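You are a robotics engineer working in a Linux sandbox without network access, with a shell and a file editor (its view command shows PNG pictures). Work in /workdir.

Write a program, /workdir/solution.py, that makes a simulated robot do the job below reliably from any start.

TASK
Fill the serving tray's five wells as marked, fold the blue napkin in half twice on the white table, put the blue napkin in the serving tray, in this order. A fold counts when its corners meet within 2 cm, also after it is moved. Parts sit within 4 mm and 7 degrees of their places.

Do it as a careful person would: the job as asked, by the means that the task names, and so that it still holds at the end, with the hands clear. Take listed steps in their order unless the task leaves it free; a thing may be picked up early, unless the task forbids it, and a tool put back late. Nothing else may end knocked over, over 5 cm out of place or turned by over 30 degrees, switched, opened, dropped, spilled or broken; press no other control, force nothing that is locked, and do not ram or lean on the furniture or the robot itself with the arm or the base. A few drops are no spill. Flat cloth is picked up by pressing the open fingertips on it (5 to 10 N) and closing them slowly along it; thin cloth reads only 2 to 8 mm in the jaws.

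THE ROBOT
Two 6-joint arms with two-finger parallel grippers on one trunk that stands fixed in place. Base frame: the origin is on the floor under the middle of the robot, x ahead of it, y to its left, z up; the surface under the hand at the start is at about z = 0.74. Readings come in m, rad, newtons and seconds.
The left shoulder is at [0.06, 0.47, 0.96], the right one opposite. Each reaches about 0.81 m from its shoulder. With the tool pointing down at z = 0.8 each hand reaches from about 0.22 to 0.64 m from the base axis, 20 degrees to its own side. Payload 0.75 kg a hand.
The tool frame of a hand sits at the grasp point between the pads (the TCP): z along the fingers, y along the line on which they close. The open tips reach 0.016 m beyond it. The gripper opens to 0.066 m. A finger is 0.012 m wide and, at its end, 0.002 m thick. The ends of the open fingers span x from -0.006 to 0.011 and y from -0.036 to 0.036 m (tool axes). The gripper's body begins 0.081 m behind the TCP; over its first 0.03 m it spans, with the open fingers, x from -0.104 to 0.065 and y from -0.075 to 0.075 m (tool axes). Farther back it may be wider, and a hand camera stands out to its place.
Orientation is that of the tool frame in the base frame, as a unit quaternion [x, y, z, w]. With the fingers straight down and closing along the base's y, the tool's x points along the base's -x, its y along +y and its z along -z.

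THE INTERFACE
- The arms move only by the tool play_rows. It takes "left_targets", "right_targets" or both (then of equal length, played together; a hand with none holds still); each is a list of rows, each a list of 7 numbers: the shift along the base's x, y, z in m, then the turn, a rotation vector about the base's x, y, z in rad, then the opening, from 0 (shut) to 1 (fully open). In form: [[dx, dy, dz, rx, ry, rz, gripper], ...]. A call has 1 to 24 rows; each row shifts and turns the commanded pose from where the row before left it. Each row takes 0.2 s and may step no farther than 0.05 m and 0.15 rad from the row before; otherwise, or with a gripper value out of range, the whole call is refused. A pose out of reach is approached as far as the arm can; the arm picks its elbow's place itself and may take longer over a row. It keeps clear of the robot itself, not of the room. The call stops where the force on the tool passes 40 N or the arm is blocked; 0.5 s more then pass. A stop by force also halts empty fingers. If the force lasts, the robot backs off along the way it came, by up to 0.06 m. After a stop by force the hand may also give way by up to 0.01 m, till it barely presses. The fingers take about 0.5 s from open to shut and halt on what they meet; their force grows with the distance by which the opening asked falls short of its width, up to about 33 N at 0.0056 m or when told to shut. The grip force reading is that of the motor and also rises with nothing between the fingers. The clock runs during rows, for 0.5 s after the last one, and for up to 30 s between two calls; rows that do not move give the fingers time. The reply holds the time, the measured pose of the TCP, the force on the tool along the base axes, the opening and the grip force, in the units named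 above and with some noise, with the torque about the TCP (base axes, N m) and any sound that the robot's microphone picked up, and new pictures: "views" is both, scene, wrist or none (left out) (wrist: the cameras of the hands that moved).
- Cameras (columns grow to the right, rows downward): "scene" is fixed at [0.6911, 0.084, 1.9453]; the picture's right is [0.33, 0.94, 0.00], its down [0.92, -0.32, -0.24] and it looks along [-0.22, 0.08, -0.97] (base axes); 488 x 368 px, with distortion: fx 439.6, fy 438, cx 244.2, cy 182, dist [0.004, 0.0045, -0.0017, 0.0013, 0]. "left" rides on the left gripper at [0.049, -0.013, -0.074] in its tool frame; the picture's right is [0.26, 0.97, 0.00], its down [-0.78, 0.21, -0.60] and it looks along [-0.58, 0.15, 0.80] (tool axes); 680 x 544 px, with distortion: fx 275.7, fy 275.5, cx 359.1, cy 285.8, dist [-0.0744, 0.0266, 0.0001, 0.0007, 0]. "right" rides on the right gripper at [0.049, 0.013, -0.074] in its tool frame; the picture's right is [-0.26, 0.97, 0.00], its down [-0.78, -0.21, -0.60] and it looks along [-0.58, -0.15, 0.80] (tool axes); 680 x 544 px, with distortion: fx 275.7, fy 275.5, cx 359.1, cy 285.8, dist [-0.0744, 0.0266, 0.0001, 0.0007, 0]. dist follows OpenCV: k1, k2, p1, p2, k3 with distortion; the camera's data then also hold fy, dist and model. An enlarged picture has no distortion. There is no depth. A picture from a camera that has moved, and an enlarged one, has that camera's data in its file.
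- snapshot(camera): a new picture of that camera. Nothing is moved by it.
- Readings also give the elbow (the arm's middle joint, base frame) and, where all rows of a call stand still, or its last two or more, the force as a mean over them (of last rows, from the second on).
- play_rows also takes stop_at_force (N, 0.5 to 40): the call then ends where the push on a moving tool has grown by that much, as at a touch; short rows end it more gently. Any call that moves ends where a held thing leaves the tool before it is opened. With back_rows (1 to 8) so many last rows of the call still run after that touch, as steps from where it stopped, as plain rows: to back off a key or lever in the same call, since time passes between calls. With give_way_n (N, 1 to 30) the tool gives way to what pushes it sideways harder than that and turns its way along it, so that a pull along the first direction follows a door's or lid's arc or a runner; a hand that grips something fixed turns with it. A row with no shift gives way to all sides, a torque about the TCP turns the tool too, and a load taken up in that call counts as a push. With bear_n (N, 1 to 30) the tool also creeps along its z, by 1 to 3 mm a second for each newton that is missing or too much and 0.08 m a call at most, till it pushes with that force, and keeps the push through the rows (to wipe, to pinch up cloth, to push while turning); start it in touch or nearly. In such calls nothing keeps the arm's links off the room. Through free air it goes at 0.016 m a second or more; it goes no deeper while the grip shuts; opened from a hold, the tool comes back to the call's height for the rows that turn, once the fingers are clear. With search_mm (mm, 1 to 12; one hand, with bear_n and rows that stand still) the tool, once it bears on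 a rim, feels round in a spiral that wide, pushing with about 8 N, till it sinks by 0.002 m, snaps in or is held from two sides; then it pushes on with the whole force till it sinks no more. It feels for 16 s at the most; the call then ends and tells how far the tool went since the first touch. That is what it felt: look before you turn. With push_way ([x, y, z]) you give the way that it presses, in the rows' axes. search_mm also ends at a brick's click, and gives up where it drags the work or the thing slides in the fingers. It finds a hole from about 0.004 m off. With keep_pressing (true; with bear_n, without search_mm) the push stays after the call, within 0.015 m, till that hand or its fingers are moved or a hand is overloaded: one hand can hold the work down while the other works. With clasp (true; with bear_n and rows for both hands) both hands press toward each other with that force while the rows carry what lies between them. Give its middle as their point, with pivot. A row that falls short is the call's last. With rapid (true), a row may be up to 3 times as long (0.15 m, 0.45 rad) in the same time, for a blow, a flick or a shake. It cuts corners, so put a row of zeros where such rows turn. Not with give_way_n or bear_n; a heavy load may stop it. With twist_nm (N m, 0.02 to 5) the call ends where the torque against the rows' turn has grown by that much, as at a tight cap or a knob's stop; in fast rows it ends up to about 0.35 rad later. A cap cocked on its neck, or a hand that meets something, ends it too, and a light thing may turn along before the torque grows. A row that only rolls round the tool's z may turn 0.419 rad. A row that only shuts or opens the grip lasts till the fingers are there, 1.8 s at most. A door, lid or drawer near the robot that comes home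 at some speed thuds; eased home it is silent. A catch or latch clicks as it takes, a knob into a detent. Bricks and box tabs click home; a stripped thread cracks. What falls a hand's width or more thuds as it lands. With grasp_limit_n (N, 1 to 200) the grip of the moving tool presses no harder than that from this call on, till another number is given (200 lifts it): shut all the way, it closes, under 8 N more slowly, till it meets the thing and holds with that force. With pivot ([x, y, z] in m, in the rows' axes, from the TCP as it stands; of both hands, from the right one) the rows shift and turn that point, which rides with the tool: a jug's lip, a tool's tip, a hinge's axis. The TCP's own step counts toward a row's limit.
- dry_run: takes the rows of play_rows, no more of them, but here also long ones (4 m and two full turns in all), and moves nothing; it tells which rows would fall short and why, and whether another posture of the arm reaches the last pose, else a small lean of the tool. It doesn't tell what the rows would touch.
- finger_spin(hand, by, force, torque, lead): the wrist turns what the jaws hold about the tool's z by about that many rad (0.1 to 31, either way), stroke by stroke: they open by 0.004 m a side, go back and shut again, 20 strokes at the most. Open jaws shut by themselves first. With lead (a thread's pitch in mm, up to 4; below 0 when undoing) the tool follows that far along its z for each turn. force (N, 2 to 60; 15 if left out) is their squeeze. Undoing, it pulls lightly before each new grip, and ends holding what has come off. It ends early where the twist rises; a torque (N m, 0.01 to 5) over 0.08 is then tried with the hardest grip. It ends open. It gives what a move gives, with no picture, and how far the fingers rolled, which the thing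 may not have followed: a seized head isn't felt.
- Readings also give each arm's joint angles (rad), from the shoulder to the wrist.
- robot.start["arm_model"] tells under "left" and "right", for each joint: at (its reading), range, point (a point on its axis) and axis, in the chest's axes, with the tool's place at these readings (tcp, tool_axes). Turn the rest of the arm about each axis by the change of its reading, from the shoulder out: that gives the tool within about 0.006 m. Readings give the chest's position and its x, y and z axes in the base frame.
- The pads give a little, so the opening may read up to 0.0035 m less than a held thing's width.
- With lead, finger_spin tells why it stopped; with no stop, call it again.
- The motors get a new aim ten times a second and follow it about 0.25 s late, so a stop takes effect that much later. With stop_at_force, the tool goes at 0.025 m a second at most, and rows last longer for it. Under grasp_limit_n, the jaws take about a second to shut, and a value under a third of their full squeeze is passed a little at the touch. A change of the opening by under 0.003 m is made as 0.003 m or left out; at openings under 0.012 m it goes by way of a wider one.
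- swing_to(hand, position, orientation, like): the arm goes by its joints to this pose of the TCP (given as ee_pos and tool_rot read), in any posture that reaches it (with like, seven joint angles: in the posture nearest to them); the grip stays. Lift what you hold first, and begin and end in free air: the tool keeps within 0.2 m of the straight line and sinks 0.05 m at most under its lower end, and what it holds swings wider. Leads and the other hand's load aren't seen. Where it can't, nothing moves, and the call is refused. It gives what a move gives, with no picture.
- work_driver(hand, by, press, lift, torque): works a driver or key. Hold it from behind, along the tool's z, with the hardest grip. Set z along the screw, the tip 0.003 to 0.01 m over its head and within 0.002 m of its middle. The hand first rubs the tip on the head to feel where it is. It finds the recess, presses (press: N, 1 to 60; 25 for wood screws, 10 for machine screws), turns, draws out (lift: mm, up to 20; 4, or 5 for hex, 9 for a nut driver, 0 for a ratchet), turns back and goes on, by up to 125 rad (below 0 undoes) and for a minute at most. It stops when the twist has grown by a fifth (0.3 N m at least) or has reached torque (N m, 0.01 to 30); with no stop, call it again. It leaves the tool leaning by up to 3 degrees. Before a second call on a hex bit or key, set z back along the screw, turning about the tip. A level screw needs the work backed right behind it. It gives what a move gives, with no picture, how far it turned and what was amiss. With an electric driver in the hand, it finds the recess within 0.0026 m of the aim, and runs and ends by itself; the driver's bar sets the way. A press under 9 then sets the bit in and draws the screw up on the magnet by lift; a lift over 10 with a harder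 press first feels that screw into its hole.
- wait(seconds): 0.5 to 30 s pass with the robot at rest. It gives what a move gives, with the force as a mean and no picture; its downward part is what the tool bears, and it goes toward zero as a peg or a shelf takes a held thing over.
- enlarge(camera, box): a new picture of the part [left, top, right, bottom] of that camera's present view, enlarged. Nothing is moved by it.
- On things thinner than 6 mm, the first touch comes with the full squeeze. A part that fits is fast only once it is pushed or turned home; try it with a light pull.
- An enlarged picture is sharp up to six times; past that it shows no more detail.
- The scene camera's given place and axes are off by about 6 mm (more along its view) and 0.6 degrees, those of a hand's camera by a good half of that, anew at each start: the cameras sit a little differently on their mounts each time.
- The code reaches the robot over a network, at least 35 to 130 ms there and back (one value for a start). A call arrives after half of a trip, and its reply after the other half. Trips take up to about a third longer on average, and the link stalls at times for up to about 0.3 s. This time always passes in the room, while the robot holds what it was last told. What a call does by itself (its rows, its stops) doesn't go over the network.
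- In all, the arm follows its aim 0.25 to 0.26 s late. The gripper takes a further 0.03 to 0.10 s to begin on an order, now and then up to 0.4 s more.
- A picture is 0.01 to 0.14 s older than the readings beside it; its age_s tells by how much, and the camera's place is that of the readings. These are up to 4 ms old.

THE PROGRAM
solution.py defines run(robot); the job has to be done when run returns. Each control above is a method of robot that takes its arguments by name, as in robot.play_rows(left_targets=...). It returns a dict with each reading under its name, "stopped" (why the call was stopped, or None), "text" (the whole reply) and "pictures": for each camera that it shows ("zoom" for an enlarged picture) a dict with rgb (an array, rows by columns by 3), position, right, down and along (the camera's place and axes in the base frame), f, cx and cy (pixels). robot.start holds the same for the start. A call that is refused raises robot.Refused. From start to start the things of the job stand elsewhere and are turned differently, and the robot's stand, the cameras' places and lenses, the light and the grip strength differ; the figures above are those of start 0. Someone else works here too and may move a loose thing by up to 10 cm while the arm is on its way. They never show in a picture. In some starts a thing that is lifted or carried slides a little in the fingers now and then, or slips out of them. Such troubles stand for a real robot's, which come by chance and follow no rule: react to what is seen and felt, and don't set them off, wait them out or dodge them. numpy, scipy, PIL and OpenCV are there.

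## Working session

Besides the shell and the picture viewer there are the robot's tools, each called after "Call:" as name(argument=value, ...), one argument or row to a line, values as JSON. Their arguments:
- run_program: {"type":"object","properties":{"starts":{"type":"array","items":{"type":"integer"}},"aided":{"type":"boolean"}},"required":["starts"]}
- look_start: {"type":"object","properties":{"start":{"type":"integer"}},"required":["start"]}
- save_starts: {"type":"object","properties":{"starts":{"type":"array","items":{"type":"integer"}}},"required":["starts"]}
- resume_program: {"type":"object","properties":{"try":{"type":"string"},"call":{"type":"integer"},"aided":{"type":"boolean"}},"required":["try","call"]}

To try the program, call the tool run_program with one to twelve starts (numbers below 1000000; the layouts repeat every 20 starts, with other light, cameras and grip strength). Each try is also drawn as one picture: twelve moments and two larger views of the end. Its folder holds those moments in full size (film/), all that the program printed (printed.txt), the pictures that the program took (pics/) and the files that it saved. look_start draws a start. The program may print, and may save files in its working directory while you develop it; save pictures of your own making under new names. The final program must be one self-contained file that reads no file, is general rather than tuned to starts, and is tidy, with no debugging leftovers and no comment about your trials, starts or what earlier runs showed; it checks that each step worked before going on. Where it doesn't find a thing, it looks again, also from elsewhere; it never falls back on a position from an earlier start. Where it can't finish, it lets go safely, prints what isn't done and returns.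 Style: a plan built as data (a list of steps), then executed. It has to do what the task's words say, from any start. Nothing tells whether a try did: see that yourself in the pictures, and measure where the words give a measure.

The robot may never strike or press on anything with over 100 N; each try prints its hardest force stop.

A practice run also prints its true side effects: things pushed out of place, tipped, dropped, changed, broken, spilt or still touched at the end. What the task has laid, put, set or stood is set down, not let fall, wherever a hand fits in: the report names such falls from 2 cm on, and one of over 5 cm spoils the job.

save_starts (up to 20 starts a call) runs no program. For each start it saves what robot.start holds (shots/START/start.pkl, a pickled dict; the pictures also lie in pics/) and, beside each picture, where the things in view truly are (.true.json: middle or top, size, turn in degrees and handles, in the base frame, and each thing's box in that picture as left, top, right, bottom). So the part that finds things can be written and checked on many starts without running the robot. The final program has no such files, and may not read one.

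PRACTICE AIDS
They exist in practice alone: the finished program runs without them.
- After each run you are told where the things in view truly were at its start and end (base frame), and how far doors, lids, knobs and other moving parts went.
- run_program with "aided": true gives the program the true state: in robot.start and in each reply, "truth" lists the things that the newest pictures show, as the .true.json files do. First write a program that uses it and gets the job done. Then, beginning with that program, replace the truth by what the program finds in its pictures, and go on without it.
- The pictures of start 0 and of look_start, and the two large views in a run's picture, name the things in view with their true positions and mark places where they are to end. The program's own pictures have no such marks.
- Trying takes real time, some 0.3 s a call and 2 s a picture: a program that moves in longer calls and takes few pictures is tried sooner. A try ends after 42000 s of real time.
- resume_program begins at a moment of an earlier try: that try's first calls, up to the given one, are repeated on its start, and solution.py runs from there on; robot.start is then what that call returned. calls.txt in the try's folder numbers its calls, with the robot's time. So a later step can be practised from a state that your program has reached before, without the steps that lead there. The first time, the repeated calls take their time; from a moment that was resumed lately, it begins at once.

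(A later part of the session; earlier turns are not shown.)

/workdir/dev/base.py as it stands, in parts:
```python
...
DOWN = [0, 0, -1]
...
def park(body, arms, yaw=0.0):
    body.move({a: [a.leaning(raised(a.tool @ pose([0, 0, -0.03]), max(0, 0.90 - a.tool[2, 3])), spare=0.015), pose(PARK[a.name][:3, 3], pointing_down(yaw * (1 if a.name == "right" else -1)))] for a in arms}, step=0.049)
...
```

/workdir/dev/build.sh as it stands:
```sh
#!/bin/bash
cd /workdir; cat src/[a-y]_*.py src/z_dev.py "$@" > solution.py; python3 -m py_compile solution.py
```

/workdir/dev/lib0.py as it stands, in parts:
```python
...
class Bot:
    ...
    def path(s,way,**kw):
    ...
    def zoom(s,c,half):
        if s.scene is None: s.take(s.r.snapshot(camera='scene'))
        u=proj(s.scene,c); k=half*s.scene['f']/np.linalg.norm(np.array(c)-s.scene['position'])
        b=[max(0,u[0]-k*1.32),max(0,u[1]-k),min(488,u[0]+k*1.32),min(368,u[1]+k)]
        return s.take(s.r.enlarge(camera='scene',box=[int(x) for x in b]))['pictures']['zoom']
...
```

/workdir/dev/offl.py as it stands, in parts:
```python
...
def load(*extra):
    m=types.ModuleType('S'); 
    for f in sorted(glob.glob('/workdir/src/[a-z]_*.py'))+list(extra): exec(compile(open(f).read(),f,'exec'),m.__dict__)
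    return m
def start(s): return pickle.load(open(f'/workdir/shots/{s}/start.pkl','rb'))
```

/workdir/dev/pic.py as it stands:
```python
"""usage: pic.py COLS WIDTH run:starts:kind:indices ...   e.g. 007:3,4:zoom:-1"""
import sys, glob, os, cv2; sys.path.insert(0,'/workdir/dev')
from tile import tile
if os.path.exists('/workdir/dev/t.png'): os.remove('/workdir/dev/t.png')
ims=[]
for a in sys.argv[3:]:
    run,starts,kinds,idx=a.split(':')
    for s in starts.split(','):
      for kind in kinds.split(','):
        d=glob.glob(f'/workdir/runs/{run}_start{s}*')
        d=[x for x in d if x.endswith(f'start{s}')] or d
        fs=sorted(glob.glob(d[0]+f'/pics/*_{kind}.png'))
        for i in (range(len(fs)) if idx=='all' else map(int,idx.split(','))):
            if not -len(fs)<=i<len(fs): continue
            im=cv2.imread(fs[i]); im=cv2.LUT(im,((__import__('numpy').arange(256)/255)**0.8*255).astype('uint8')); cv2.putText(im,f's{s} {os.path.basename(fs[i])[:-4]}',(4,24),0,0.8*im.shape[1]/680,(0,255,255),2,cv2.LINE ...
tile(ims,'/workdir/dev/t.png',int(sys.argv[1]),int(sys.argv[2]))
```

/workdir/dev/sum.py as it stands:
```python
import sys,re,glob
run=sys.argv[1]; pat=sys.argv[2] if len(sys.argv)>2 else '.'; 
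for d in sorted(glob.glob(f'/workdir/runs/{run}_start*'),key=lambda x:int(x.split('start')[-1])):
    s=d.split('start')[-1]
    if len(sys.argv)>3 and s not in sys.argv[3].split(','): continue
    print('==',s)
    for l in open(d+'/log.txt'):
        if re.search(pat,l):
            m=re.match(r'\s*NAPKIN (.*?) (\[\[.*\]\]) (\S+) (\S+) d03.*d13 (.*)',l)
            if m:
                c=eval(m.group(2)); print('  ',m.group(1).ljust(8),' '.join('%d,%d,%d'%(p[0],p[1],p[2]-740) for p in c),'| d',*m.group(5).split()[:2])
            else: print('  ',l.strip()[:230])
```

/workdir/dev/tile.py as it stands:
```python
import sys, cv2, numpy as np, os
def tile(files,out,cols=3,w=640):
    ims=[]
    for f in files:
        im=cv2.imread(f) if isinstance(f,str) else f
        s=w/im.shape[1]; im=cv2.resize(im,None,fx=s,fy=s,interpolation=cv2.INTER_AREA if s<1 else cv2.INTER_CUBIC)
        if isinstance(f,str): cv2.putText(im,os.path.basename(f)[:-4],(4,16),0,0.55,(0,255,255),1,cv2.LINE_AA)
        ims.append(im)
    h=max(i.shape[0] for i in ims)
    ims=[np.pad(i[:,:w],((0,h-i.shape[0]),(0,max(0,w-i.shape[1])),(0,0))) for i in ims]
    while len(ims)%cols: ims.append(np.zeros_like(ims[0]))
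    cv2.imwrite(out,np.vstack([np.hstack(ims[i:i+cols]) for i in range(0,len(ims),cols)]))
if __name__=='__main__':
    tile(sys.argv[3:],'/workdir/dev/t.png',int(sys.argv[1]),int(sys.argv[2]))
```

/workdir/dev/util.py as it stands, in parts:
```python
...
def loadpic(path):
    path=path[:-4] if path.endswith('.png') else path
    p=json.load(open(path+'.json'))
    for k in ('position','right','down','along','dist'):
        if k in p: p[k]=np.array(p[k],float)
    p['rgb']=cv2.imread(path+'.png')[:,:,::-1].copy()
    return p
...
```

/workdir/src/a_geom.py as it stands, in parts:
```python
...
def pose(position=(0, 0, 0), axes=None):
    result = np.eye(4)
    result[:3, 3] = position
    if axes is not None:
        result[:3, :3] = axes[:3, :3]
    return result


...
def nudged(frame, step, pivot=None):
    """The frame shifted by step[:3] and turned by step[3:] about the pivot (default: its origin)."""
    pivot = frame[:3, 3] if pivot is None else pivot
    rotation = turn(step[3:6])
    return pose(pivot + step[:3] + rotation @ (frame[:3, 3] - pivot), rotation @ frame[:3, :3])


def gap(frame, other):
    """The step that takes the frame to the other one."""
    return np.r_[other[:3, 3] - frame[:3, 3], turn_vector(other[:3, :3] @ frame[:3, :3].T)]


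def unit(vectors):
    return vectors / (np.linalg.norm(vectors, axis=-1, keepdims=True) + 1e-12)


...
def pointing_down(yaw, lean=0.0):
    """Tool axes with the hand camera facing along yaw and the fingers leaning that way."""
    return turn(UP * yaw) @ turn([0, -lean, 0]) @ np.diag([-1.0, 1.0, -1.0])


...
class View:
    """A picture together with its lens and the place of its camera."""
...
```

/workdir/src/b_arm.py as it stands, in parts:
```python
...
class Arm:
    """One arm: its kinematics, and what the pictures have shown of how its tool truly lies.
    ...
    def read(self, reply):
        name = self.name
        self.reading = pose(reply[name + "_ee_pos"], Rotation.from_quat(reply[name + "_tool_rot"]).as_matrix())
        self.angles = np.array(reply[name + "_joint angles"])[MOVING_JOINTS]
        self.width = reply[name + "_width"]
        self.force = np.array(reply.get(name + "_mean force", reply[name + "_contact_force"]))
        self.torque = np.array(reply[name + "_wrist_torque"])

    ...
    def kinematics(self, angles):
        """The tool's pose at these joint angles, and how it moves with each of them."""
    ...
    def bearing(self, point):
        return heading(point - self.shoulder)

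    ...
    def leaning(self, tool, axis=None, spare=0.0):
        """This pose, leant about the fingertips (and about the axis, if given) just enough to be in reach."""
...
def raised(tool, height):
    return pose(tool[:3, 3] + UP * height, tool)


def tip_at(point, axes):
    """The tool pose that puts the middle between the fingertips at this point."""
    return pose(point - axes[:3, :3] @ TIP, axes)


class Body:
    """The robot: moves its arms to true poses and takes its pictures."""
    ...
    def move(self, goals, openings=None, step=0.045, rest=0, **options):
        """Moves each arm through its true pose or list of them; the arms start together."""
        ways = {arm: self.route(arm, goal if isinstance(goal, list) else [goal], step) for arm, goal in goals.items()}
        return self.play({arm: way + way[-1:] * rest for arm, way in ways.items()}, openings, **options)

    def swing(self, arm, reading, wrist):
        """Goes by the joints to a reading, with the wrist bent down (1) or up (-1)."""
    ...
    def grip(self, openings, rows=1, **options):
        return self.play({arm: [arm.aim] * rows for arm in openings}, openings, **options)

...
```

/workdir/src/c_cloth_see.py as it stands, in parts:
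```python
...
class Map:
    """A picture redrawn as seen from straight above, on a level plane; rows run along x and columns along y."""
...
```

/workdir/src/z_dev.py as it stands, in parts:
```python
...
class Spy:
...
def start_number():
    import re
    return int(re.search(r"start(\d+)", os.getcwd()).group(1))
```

View /workdir/dev/t.png

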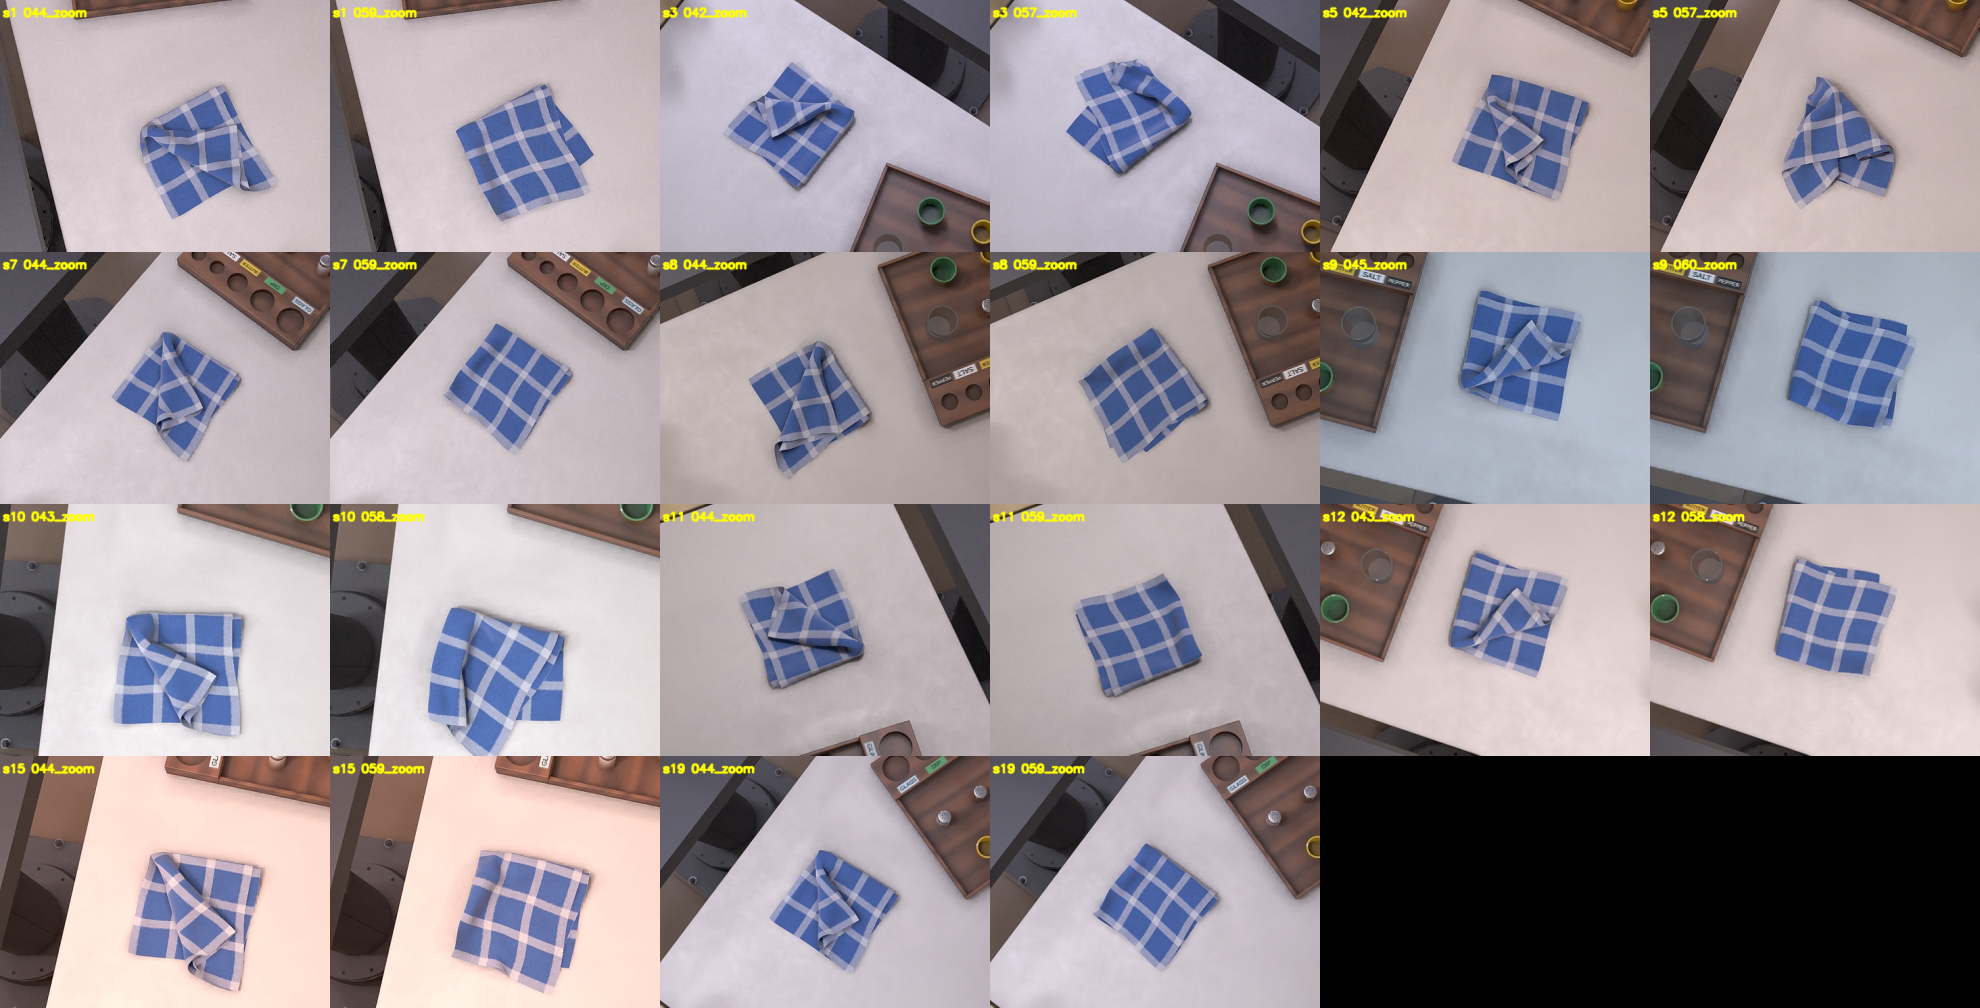

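```bash
cd /workdir && cat > dev/calls.py <<'EOF'
import sys,pickle,numpy as np
def calls(run,s):
    f=open(f'/workdir/runs/{run}_start{s}/calls.pkl','rb'); out=[]
    while True:
        try: out.append(pickle.load(f))
        except EOFError: return out
def napkin(r):
    for t in r.get('truth') or []:
        if t['name']=='blue napkin': return np.array(t['own_corners'])*1e3
if __name__=='__main__':
    run=sys.argv[1]; lo,hi=map(int,sys.argv[3].split(':'))
    for s in sys.argv[2].split(','):
        c=calls(run,s); print('==',s)
        for i,(n,k,r) in list(enumerate(c,1))[lo:hi or None]:
            p=napkin(r)
            if p is not None: print(i,(1e3*np.array(r['left_ee_pos'])-[0,0,740]).round().astype(int),round(r['left_width']*1e3,1),' '.join('%d,%d,%d'%tuple(q-[0,0,740]) for q in p))
EOF
python3 dev/calls.py 025 9,12,3 -19:0;  python3 dev/sum.py 025 '^    ear (\[|touched|shut|arc|laid)' | cut -c1-120 | paste -sd' ' | sed 's/== /\n/g; s/  */ /g'; python3 dev/sum.py 023 'SPREAD fold1' | paste -sd' ' | sed 's/== /\n/g'; python3 dev/pic.py 6 330 025:3,5,10,9:left:-7,-6,-5,-4,-3,-2
```

```text
== 9
29 [489 -33  42] 1.9 546,-27,63 544,-65,1 542,-71,1 539,-36,57
30 [487 -53  23] 1.9 542,-43,49 546,-80,1 544,-86,1 532,-59,46
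31 [485 -76  30] 45.6 556,-93,5 546,-81,1 544,-86,1 550,-93,5
32 [480 -74  82] 45.6 555,-93,1 545,-81,1 543,-86,1 550,-92,1
33 [258 497 281] 45.6 555,-93,1 545,-81,1 543,-86,1 550,-92,1
34 [233 558 260] 45.6 555,-93,1 545,-81,1 543,-86,1 550,-92,1

1 ear [68. 6.] 186.00000000000003 0.88 0.8 ear touched [ 2.3 -1.7 7.4] ear shut [-2. 9.2 7.1] 3.2 ear arc [-11.3 -77.7] [152.8 131.9] ear laid [ 1.7 1.6 35.7] 
2 
3 ear [56. 16.] 162.0 0.78 0.59 ear touched [ 2.3 -0.8 8.4] ear shut [ 2.7 -1.5 6. ] 1.8 ear arc [-45.1 -92.5] [133.2 134.4] ear laid [-1.9 1.8 22. ] 
5 ear [77. 14.] 189.00000000000003 0.75 0.67 ear touched [ 1.2 -1. 7.4] ear shut [3.6 0.1 7.2] 2.3 ear arc [-17.1 -88.4] [159.4 146.1] ear laid [ 6.3 7.1 44. ] 
7 ear [62. 6.] 174.00000000000003 0.9 0.51 ear touched [-0.1 3.7 7.1] ear shut [ 1.1 12.2 5.9] 3.6 ear arc [-26. -86.8] [140.8 136.7] ear laid [-11.1 7.4 22.1] 
8 ear [72. 8.] 180.00000000000003 0.88 0.63 ear touched [4.8 0. 7.6] ear shut [ 4.9 11.9 7.2] 2.2 ear arc [ -9.5 -80. ] [146.8 124.3] ear laid [ 1.8 4.8 33.1] 
9 ear [61. 8.] 177.00000000000003 0.8 0.48 ear touched [0.9 1.5 7. ] ear shut [ 4.4 -0.4 7.1] 6.2 ear arc [-35.4 -89.9] [145.9 142.3] ear laid [-3. 1.7 20.2] 
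10 ear [61. 14.] 171.0 0.87 0.57 ear touched [-1.1 -1.6 8.2] ear shut [ 1.9 -3.3 7.9] 2.0 ear arc [-33.6 -87. ] [141.4 139.8] ear laid [ 4.3 5.2 36.6] 
11 ear [62. 8.] 174.00000000000003 0.8 0.57 ear touched [-1.5 -1.3 4.9] ear shut [-1.2 8.5 4.1] 3.3 ear arc [-30.4 -89.2] [140.7 138. ] ear laid [-12.6 5.8 19.6] 
12 ear [60. 10.] 165.0 0.86 0.57 ear touched [-0.9 0.1 5.5] ear shut [ 1.9 10.8 4.6] 2.7 ear arc [-30.3 -87.9] [131.7 139.1] ear laid [ 1.6 9.9 38.1] 
15 ear [59. 6.] 183.00000000000003 0.91 0.74 ear touched [ 1.5 -1.8 7.2] ear shut [ 2.8 -0.4 7.3] 2.5 ear arc [-38.7 -90.3] [151.5 136.8] ear laid [ 3.8 1.6 38.4] 
19 ear [64. 16.] 162.0 0.84 0.57 ear touched [-1.3 -0. 6.5] ear shut [2.2 1.3 6. ] 2.7 ear arc [-30.5 -86.6] [133. 142.4] ear laid [-5.3 2.3 16.1]

0    SPREAD fold1 367 [[183, 6, 1], [-182, 3, 1], [-184, 1, 1], [182, -9, 2]]    SPREAD fold1 367 [[183, 19, 1], [-180, -11, 1], [-182, -12, 1], [180, 4, 2]] 
1    SPREAD fold1 374 [[187, -1, 1], [-178, 0, 1], [-187, 1, 1], [179, 0, 2]] 
2    SPREAD fold1 373 [[187, -1, 1], [-180, 3, 1], [-186, 2, 1], [180, -5, 2]]    SPREAD fold1 373 [[187, 1, 1], [-181, 0, 1], [-186, 3, 2], [180, -3, 2]] 
3    SPREAD fold1 363 [[199, -3, 1], [-164, 1, 1], [-164, 0, 2], [129, 3, 1]]    SPREAD fold1 360 [[198, -2, 1], [-162, 0, 1], [-162, -1, 2], [127, 3, 1]] 
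4    SPREAD fold1 366 [[182, 12, 1], [-183, 3, 1], [-181, 3, 2], [182, -18, 2]] 
5    SPREAD fold1 371 [[186, -2, 1], [-180, 4, 1], [-186, 1, 1], [180, -3, 2]] 
8    SPREAD fold1 367 [[183, -1, 1], [-179, 5, 1], [-184, 1, 1], [179, -5, 2]] 
9    SPREAD fold1 370 [[185, -6, 1], [-178, 2, 1], [-185, 1, 1], [178, 3, 1]]    SPREAD fold1 367 [[184, 0, 1], [-177, -4, 1], [-183, -4, 1], [176, 8, 1]] 
10    SPREAD fold1 376 [[187, -4, 1], [-178, 2, 1], [-188, 2, 1], [179, 0, 2]]    SPREAD fold1 374 [[188, 6, 1], [-179, -9, 1], [-186, -9, 1], [178, 11, 2]] 
11    SPREAD fold1 369 [[185, -9, 1], [-174, 8, 1], [-184, 7, 1], [174, -6, 2]] 
15    SPREAD fold1 371 [[185, -9, 1], [-175, 6, 1], [-186, 4, 1], [176, -1, 1]]    SPREAD fold1 371 [[186, -2, 1], [-176, -9, 1], [-185, 5, 1], [176, 6, 1]] 
19    SPREAD fold1 366 [[183, -6, 1], [-178, 4, 1], [-183, 4, 1], [177, -2, 1]]    SPREAD fold1 362 [[181, -5, 1], [-175, 3, 1], [-181, 4, 1], [175, -2, 1]]Traceback (most recent call last):
  File "/workdir/dev/calls.py", line 16, in <module>
    if p is not None: print(i,(1e3*np.array(r['left_ee_pos'])-[0,0,740]).round().astype(int),round(r['left_width']*1e3,1),' '.join('%d,%d,%d'%tuple(q-[0,0,740]) for q in p))
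                                            ~^^^^^^^^^^^^^^^
KeyError: 'left_ee_pos'
```

View /workdir/dev/t.png

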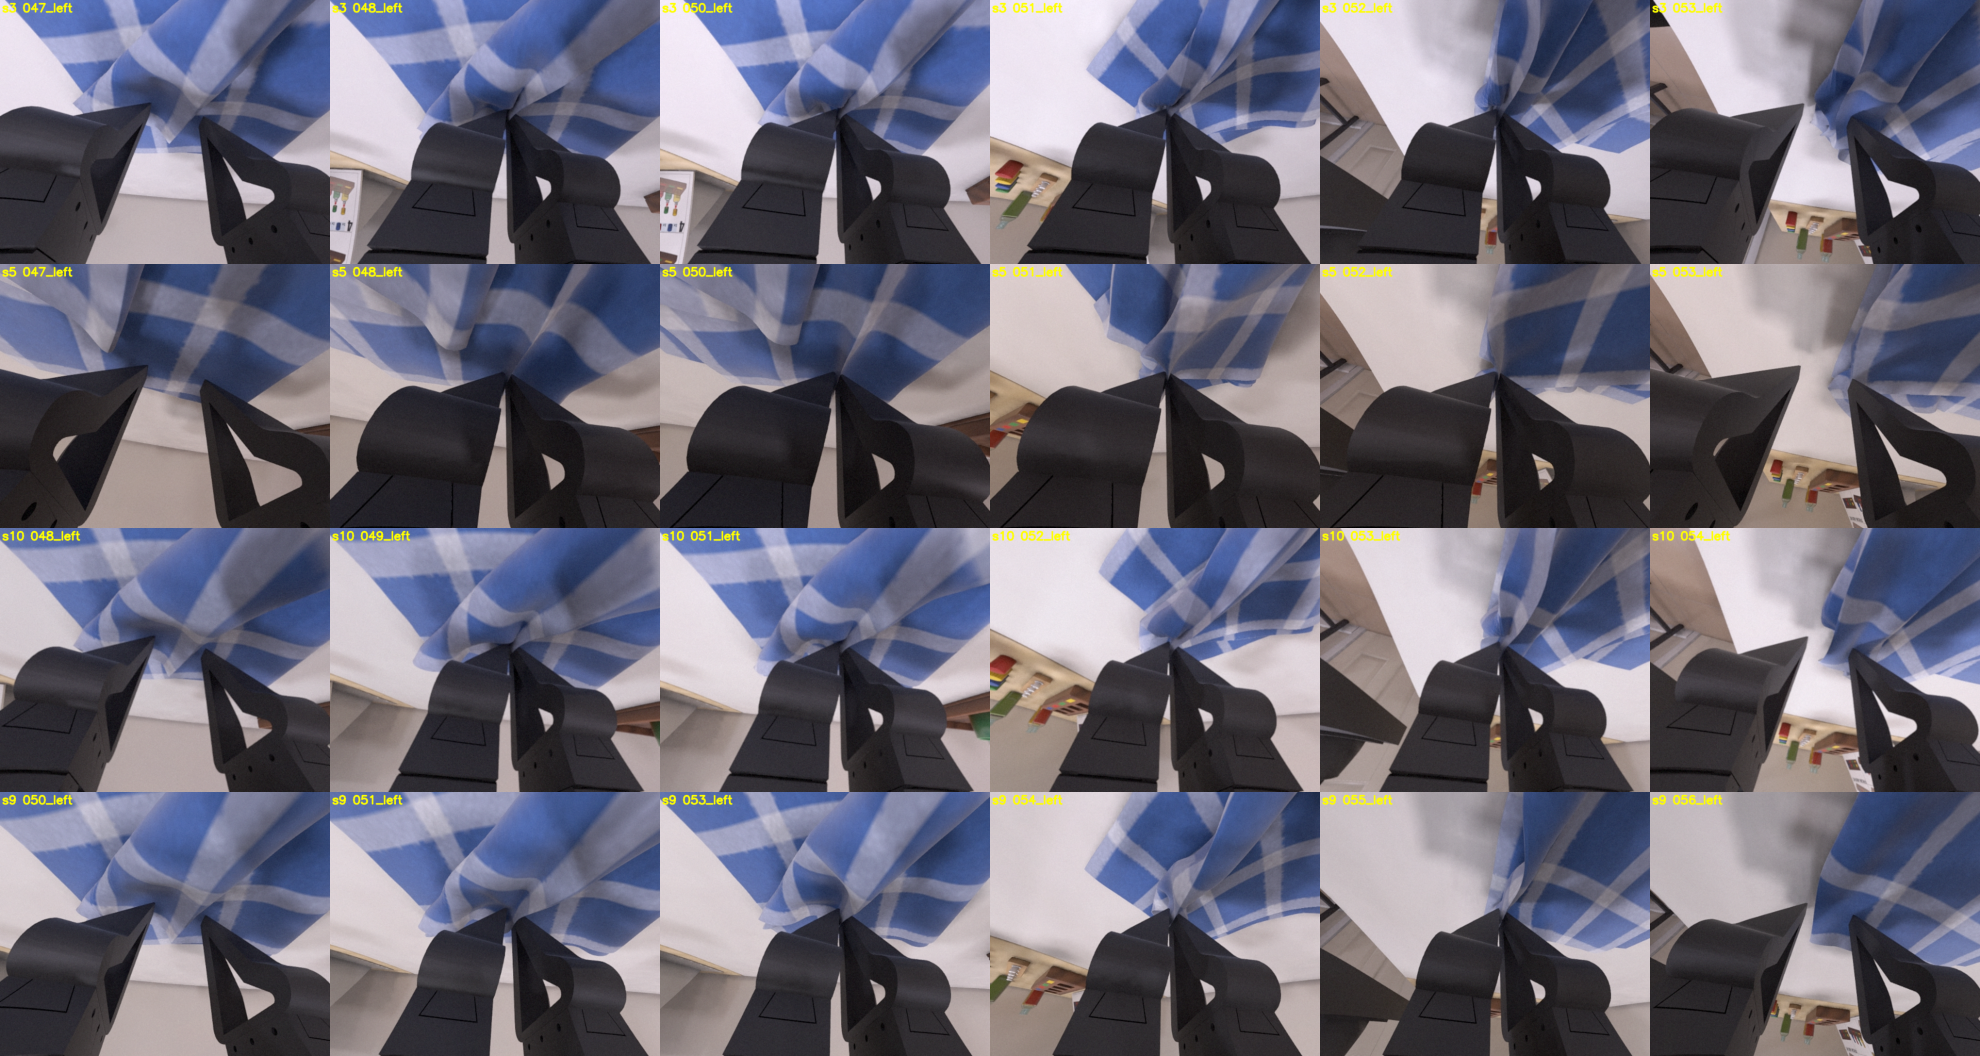

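```bash
cd /workdir && sed -i "s/if p is not None: print/if p is not None and 'left_ee_pos' in r: print/" dev/calls.py && python3 dev/calls.py 025 9,12,19,7 -19:0 | awk '{print}' | grep -v '^4[567] '; python3 - <<'EOF'
import sys; sys.path.insert(0,'dev')
import numpy as np, util, cv2, glob, offl
S=offl.load(); from tile import tile
ims=[]
for s in (3,5,10,9,12,19):
    z=sorted(glob.glob(f'runs/025_start{s}/pics/*zoom.png'))
    for i in (3,4):
        v=S.View(util.loadpic(z[i])); m=S.Map(v,(0.30,-0.16),(0.60,0.18),0.748,0.0007); im=np.clip(m.rgb[::-1,::-1,::-1],0,255).astype('uint8').copy(); cv2.putText(im,f's{s}',(4,24),0,0.8,(0,255,255),2); ims.append(im)
tile(ims,'dev/t.png',4,480)
EOF
```

```text
== 9
29 [489 -33  42] 1.9 546,-27,63 544,-65,1 542,-71,1 539,-36,57
30 [487 -53  23] 1.9 542,-43,49 546,-80,1 544,-86,1 532,-59,46
31 [485 -76  30] 45.6 556,-93,5 546,-81,1 544,-86,1 550,-93,5
32 [480 -74  82] 45.6 555,-93,1 545,-81,1 543,-86,1 550,-92,1
33 [258 497 281] 45.6 555,-93,1 545,-81,1 543,-86,1 550,-92,1
34 [233 558 260] 45.6 555,-93,1 545,-81,1 543,-86,1 550,-92,1
36 [489   3  97] 39.7 555,-93,1 545,-81,1 543,-86,1 550,-92,1
37 [488   2  46] 39.7 555,-93,1 545,-81,1 543,-86,1 550,-92,1
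38 [492  -2  32] 39.7 555,-93,1 545,-81,1 543,-86,1 550,-92,1
39 [493  -4  22] 39.7 557,-94,1 547,-81,1 545,-87,1 551,-93,1
40 [497  -4  22] 6.2 561,-87,1 550,-75,1 548,-81,1 554,-87,1
41 [489  -1  35] 1.9 561,-86,1 550,-75,1 548,-80,1 554,-86,1
42 [437 -32  60] 1.9 534,-90,2 550,-75,1 548,-81,1 528,-89,1
43 [379 -58  35] 1.9 524,-105,1 548,-77,1 546,-82,1 513,-100,1
44 [358 -54  20] 36.3 513,-109,1 539,-82,1 537,-88,1 503,-104,1
== 12
28 [495  -6  43] 2.0 556,-3,66 547,-46,1 546,-50,1 542,-5,62
29 [488 -29  23] 2.0 548,-20,50 546,-51,1 545,-54,1 533,-30,46
30 [487 -55  29] 45.5 557,-68,1 545,-56,1 544,-59,1 541,-71,3
31 [483 -50  82] 45.5 557,-68,1 545,-56,1 544,-59,1 541,-71,2
32 [257 529 284] 45.5 557,-68,1 545,-56,1 544,-59,1 541,-71,2
33 [245 569 267] 45.5 557,-68,1 545,-56,1 544,-59,1 541,-71,2
35 [479  28 104] 39.5 557,-68,1 545,-56,1 544,-59,1 541,-71,2
36 [477  26  52] 39.5 557,-68,1 545,-56,1 544,-59,1 541,-71,2
37 [481  22  32] 39.5 557,-68,1 545,-56,1 544,-59,1 541,-71,2
38 [481  20  22] 39.5 557,-68,2 545,-56,1 544,-59,1 541,-71,4
39 [485  25  21] 2.7 562,-61,3 550,-49,1 549,-53,1 546,-64,5
40 [484  47  30] 2.2 569,-39,4 555,-28,1 554,-32,1 553,-44,6
41 [448  -7  84] 2.2 567,-39,1 556,-28,1 555,-32,1 551,-44,1
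42 [390 -38  54] 2.2 539,-71,1 555,-29,1 555,-32,1 523,-73,1
43 [367 -36  41] 35.8 539,-71,1 555,-29,1 555,-32,1 523,-73,1
44 [364 -34 104] 35.8 539,-71,1 555,-29,1 555,-32,1 523,-73,1
== 19
29 [507 -10  40] 2.0 564,7,60 560,-58,1 559,-61,1 553,-11,59
30 [503 -34  26] 2.0 558,-14,48 557,-68,1 556,-72,1 547,-30,49
31 [504 -59  33] 46.0 572,-75,4 555,-70,1 554,-74,1 560,-77,5
32 [500 -56  85] 46.0 572,-74,1 555,-70,1 554,-74,1 560,-77,2
33 [256 527 287] 46.0 572,-74,1 555,-70,1 554,-74,1 560,-77,2
34 [247 566 267] 46.0 572,-74,1 555,-70,1 554,-74,1 560,-77,2
36 [489  26 100] 40.2 572,-74,1 555,-70,1 554,-74,1 560,-77,2
37 [488  24  50] 40.2 572,-74,1 555,-70,1 554,-74,1 560,-77,2
38 [489  23  31] 40.2 572,-74,1 555,-70,1 554,-74,1 560,-77,2
39 [490  22  22] 40.2 572,-75,2 556,-71,1 554,-74,1 560,-77,3
40 [493  20  22] 2.7 569,-75,2 555,-69,1 554,-72,1 556,-76,4
41 [489  25  32] 2.0 568,-71,6 554,-67,1 552,-70,1 554,-73,8
42 [447 -16  59] 2.0 565,-71,2 554,-67,1 552,-71,1 552,-73,3
43 [390 -49  34] 2.3 549,-89,1 552,-69,1 550,-73,1 535,-88,1
44 [371 -48  23] 36.3 540,-93,1 543,-74,1 541,-77,1 525,-92,1
== 7
29 [494 -25  66] 2.0 553,-13,77 548,-41,1 547,-45,1 543,-18,73
30 [494 -37  26] 2.0 552,-26,44 550,-43,1 549,-47,3 540,-41,39
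31 [492 -60  27] 45.6 562,-74,22 552,-53,1 551,-58,1 548,-76,21
32 [489 -53  76] 45.6 560,-77,4 550,-52,1 548,-56,1 546,-79,3
33 [250 524 282] 45.6 560,-77,4 550,-52,1 548,-56,1 546,-79,3
34 [241 563 266] 45.6 560,-77,4 550,-52,1 548,-56,1 546,-79,3
36 [494  25  95] 39.6 560,-77,4 550,-52,1 548,-56,1 546,-79,3
37 [494  24  44] 39.6 560,-77,4 550,-52,1 548,-56,1 546,-79,3
38 [496  13  34] 39.6 560,-77,4 550,-52,1 548,-56,1 546,-79,3
39 [496  13  22] 39.6 560,-77,6 550,-52,1 548,-56,1 546,-79,4
40 [499  19  21] 3.6 561,-76,4 550,-50,1 549,-54,1 546,-78,5
41 [500  40  35] 1.6 563,-67,5 551,-42,1 549,-46,1 547,-69,5
42 [454  -4  64] 1.6 559,-66,7 551,-42,1 549,-46,1 544,-69,6
43 [394 -33  36] 1.6 551,-69,1 551,-42,1 549,-46,1 537,-71,1
44 [371 -30  22] 36.0 551,-69,1 551,-42,1 549,-46,1 537,-71,1
```

View /workdir/dev/t.png

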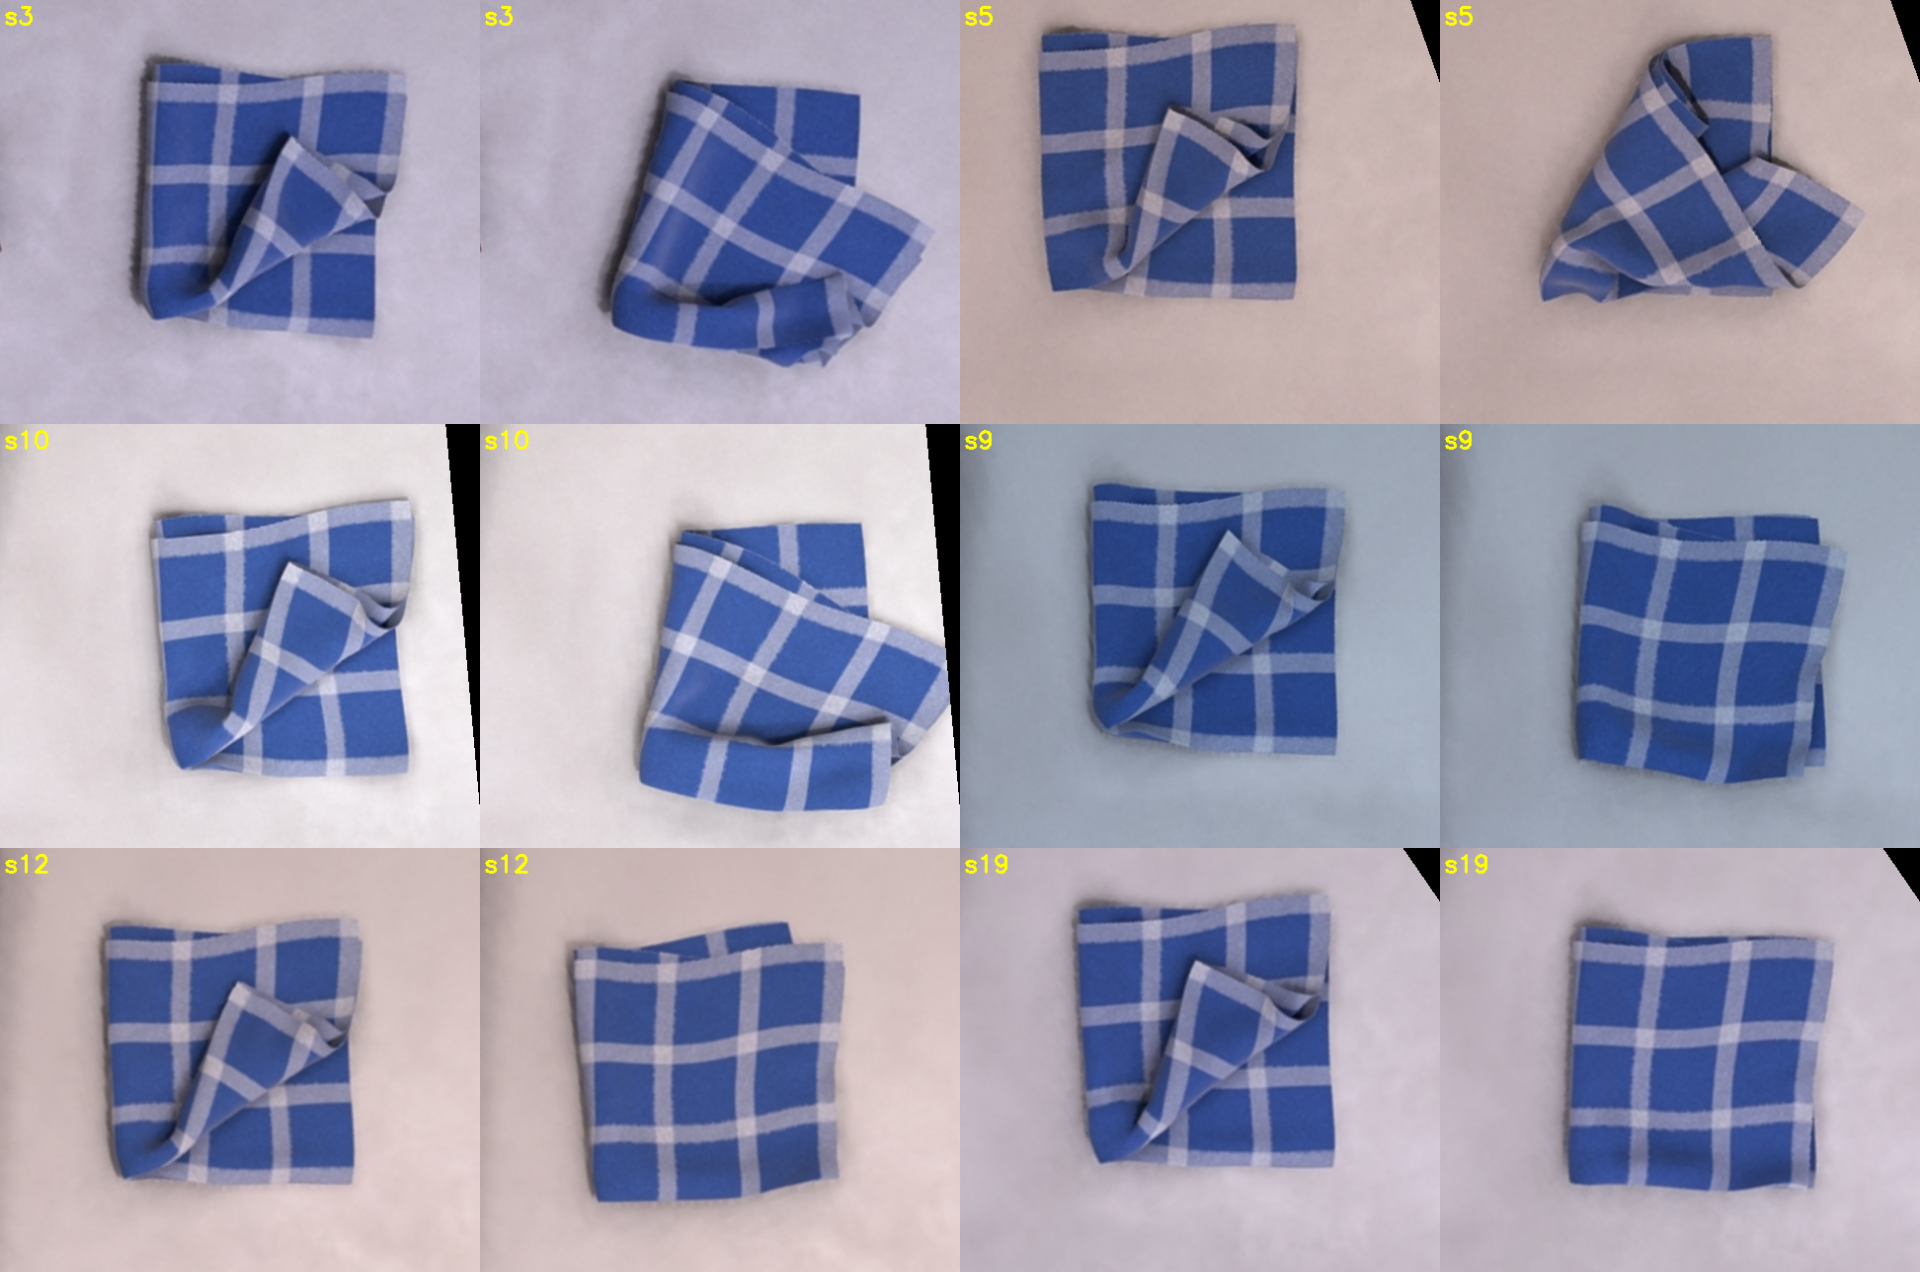

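```bash
cd /workdir && cat > dev/t21.py <<'EOF'
import sys; sys.path.insert(0,'dev')
import numpy as np, offl, calls, glob, re
S=offl.load(); np.set_printoptions(precision=2,suppress=True,linewidth=200)
D={h:[] for h in S.HANDS}
for run in ('025','024','023','022'):
  for d in glob.glob(f'runs/{run}_start*'):
    s=int(d.split('start')[-1]); st=offl.start(s); arms={h:S.Arm(h,st) for h in S.HANDS}; cmd={h:a.reading for h,a in arms.items()}; ok={h:True for h in S.HANDS}
    for n,k,r in calls.calls(run,s):
        if n=='swing_to':
            h=k['hand']; cmd[h]=S.pose(k['position'],S.Rotation.from_quat(k['orientation']).as_matrix()); ok[h]='swing'
        if n!='play_rows': continue
        for h,a in arms.items():
            if h+'_targets' not in k: continue
            for row in k[h+'_targets']: cmd[h]=S.nudged(cmd[h],np.array(row[:6]))
            if 'bear_n' in k or r['stopped'] or 'out of' in r['text']: ok[h]=False
            a.read(r)
            if ok[h] and abs(a.angles[4])>0.25:
                J=a.kinematics(a.angles)[1]; dq=np.linalg.solve(J,S.gap(a.reading,cmd[h])); tau=J.T@np.r_[a.force,a.torque]
                D[h].append(np.r_[np.degrees(dq),tau,s,ok[h]=='swing',h+'_mean force' in r])
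for h in S.HANDS:
    X=np.array(D[h]); 
    for sw in (0,1):
      Y=X[X[:,13]==sw]; print(h,'swing',sw,len(Y))
      if len(Y)<10: continue
      for j in range(6):
        A=np.c_[Y[:,6+j],np.ones(len(Y))]; c=np.linalg.lstsq(A,Y[:,j],rcond=None)[0]; print(' j',j,'deg/Nm',c,'resid',(Y[:,j]-A@c).std().round(3),'std dq',Y[:,j].std().round(3),'std tau',Y[:,6+j].std().round(2))
np.save('dev/stiff.npy',np.array(D['left']))
EOF
python3 dev/t21.py; python3 - <<'EOF'
import sys; sys.path.insert(0,'/workdir/dev')
import calls
c=calls.calls('025',9)
for i in (38,39,40): print(c[i][2]['text'][:1500]); print('-----')
EOF
```

```text
left swing 0 170
 j 0 deg/Nm [-0.1   0.58] resid 0.193 std dq 0.197 std tau 0.38
 j 1 deg/Nm [ 0.16 -0.23] resid 0.366 std dq 0.384 std tau 0.71
 j 2 deg/Nm [-0.33  0.11] resid 0.682 std dq 0.992 std tau 2.21
 j 3 deg/Nm [ 0.31 -1.02] resid 0.185 std dq 0.195 std tau 0.2
 j 4 deg/Nm [ 0.22 -0.8 ] resid 0.493 std dq 0.592 std tau 1.48
 j 5 deg/Nm [-4.1   0.82] resid 0.286 std dq 0.451 std tau 0.09
left swing 1 69
 j 0 deg/Nm [0.08 0.05] resid 0.21 std dq 0.216 std tau 0.64
 j 1 deg/Nm [-0.12 -0.68] resid 0.225 std dq 0.245 std tau 0.83
 j 2 deg/Nm [-0.25 -0.37] resid 0.408 std dq 0.561 std tau 1.54
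 j 3 deg/Nm [-0.07 -0.29] resid 0.464 std dq 0.465 std tau 0.31
 j 4 deg/Nm [-0.01 -0.19] resid 0.251 std dq 0.251 std tau 0.89
 j 5 deg/Nm [-1.16  0.23] resid 0.437 std dq 0.442 std tau 0.06
right swing 0 171
 j 0 deg/Nm [-0.12  0.74] resid 0.22 std dq 0.222 std tau 0.23
 j 1 deg/Nm [ 0.58 -0.09] resid 0.549 std dq 0.61 std tau 0.46
 j 2 deg/Nm [-0.43  1.63] resid 0.527 std dq 0.966 std tau 1.86
 j 3 deg/Nm [ 0.61 -1.61] resid 0.296 std dq 0.309 std tau 0.14
 j 4 deg/Nm [ 0.02 -3.1 ] resid 0.391 std dq 0.391 std tau 1.16
 j 5 deg/Nm [-6.15  1.36] resid 0.423 std dq 0.669 std tau 0.08
right swing 1 105
 j 0 deg/Nm [-0.42  0.08] resid 0.289 std dq 0.313 std tau 0.28
 j 1 deg/Nm [-0.09 -0.34] resid 0.24 std dq 0.242 std tau 0.32
 j 2 deg/Nm [-0.28 -0.31] resid 0.218 std dq 0.358 std tau 1.0
 j 3 deg/Nm [ 0.21 -0.02] resid 0.363 std dq 0.367 std tau 0.23
 j 4 deg/Nm [ 0.26 -0.25] resid 0.305 std dq 0.308 std tau 0.18
 j 5 deg/Nm [-3.61 -0.01] resid 0.29 std dq 0.369 std tau 0.06
t: 88.2
left_ee_pos: [0.493, -0.0041, 0.762]
left_tool_rot: [0.173, 0.965, -0.039, 0.192]
left_contact_force: [-4.1, 3.5, 3.8]
left_mean force: [-8.16, 9.8, 3.72]
left_wrist_torque: [0.06, 0.1, -0.04]
left_width: 0.0397
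left_grasp_force: 0.1
left_joint angles: [0.888, 1.077, 0.0, 0.846, -0.243, 0.885, 0.654]
left_elbow: [0.2438, 0.2432, 1.0499]
right_ee_pos: [0.3008, -0.3994, 0.9826]
right_tool_rot: [-0.373, 0.928, 0.005, -0.009]
right_contact_force: [0.9, -0.7, -0.1]
right_mean force: [0.19, -0.03, -0.37]
right_wrist_torque: [0.0, 0.01, 0.05]
right_width: 0.0201
right_grasp_force: 0.0
right_joint angles: [0.279, -0.307, 0.0, 2.154, 0.007, 1.314, -0.489]
right_elbow: [0.028, -0.479, 1.2642]
left joints allow a turn about the tool's z of: [3.665, -2.269]
chest position: [-0.0002, 0.0, 0.96]
chest axes: [[1.0, 0.0, 0.0], [0.0, 1.0, 0.0], [0.0, 0.0, 1.0]]
-----
t: 90.8
left_ee_pos: [0.4969, -0.0036, 0.7621]
left_tool_rot: [0.17, 0.965, -0.041, 0.195]
left_contact_force: [0.4, -0.2, 3.9]
left_wrist_torque: [-0.09, -0.01, 0.01]
left_width: 0.0062
left_grasp_force: 7.9
left_joint angles: [0.885, 1.082, 0.0, 0.838, -0.246, 0.881, 0.658]
left_elbow: [0.2459, 0.2441, 1.0481]
right_ee_pos: [0.301, -0.3996, 0.9825]
right_tool_rot: [-0.373, 0.928, 0.005, -0.009]
right_contact_force: [0.7, 0.4, 0.2]
right_wrist_torque: [0.04, 0.01, 0.09]
right_width: 0.0201
right_grasp_force: 0.1
right_joint angles: [0.279, -0.307, 0.0, 2.154, 0.007, 1.314, -0.489]
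right_elbow: [0.028, -0.479, 1.2642]
left joints allow a turn about the tool's z of: [3.665, -2.269]
chest position: [-0.0003, 0.0, 0.96]
chest axes: [[1.0, 0.0, 0.0001], [0.0, 1.0, 0.0], [-0.0001, 0.0, 1.0]]
-----
t: 92.7
left_ee_pos: [0.4887, -0.001, 0.7753]
left_tool_rot: [0.17, 0.968, -0.03, 0.181]
left_contact_force: [7.9, -10.1, -4.7]
left_wrist_torque: [-0.07, -0.08, 0.07]
left_width: 0.0019
left_grasp_force: 21.8
left_joint angles: [0.892, 1.051, 0.0, 0.845, -0.237, 0.942, 0.656]
left_elbow: [0.2419, 0.244, 1.0568]
right_ee_pos: [0.301, -0.3996, 0.9825]
right_tool_rot: [-0.373, 0.928, 0.005, -0.009]
right_contact_force: [0.0, 0.8, -0.3]
right_wrist_torque: [0.01, 0.02, 0.07]
right_width: 0.0201
right_grasp_force: 0.1
right_joint angles: [0.279, -0.307, 0.0, 2.154, 0.007, 1.314, -0.489]
right_elbow: [0.028, -0.479, 1.2642]
left joints allow a turn about the tool's z of: [3.665, -2.269]
chest position: [-0.0002, 0.0, 0.96]
chest axes: [[1.0, 0.0, 0.0], [0.0, 1.0, 0.0], [0.0, 0.0, 1.0]]
-----
```

```bash
cd /workdir && cat > dev/e14.py <<'EOF'
def trial(robot):
    s = start_number(); body = Body(Spy(robot)); L, R = body.left, body.right; rng = np.random.default_rng(s)
    park(body, (L, R), 0.0)
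    def target(a):
        while True:
            p = np.array([rng.uniform(0.3, 0.68), rng.uniform(0.1, 0.55) if a is L else rng.uniform(-0.45, -0.2), rng.uniform(0.87, 0.95) if a is L else rng.uniform(0.8, 0.95)])
            t = a.leaning(tip_at(p, pointing_down(a.bearing(p) + rng.uniform(-0.8, 0.8))), spare=rng.uniform(0.025, 0.04))
            if -t[2, 2] > 0.85: return t
    for a in (L, R): t = target(a); body.move({a: t}); body.swing(a, t, 1); a.aim = t
    for i in range(11):
        body.move({a: target(a) for a in (L, R)}, rest=i % 2)
        for size in (0.012, 0.004, 0.008):
            body.move({a: nudged(a.aim, np.r_[unit(rng.normal(size=3)) * size, rng.normal(size=3) * size]) for a in (L, R)}, rest=i % 2)
    park(body, (L,), 0.0)
    for p in ((0.45, -0.2), (0.55, -0.12)):
        t = R.leaning(tip_at(np.array([*p, 0.76]), pointing_down(0.5)), spare=0.015)
        body.move({R: [raised(t, 0.05), t]}, {R: 0.04}); body.grip({R: 0.04}, rows=8, bear_n=2 + 2 * (s % 2), push_way=DOWN)
        body.grip({R: 0.04}, rows=3)
        for h in (0.004, 0.004, 0.004, 0.004, 0.006, 0.02): body.move({R: raised(R.aim, h)}, rest=2)
        body.swing(R, raised(t, 0.04), 1); R.aim = raised(t, 0.04)
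EOF
dev/build.sh dev/base.py dev/e14.py
```

```text
(no output)
```

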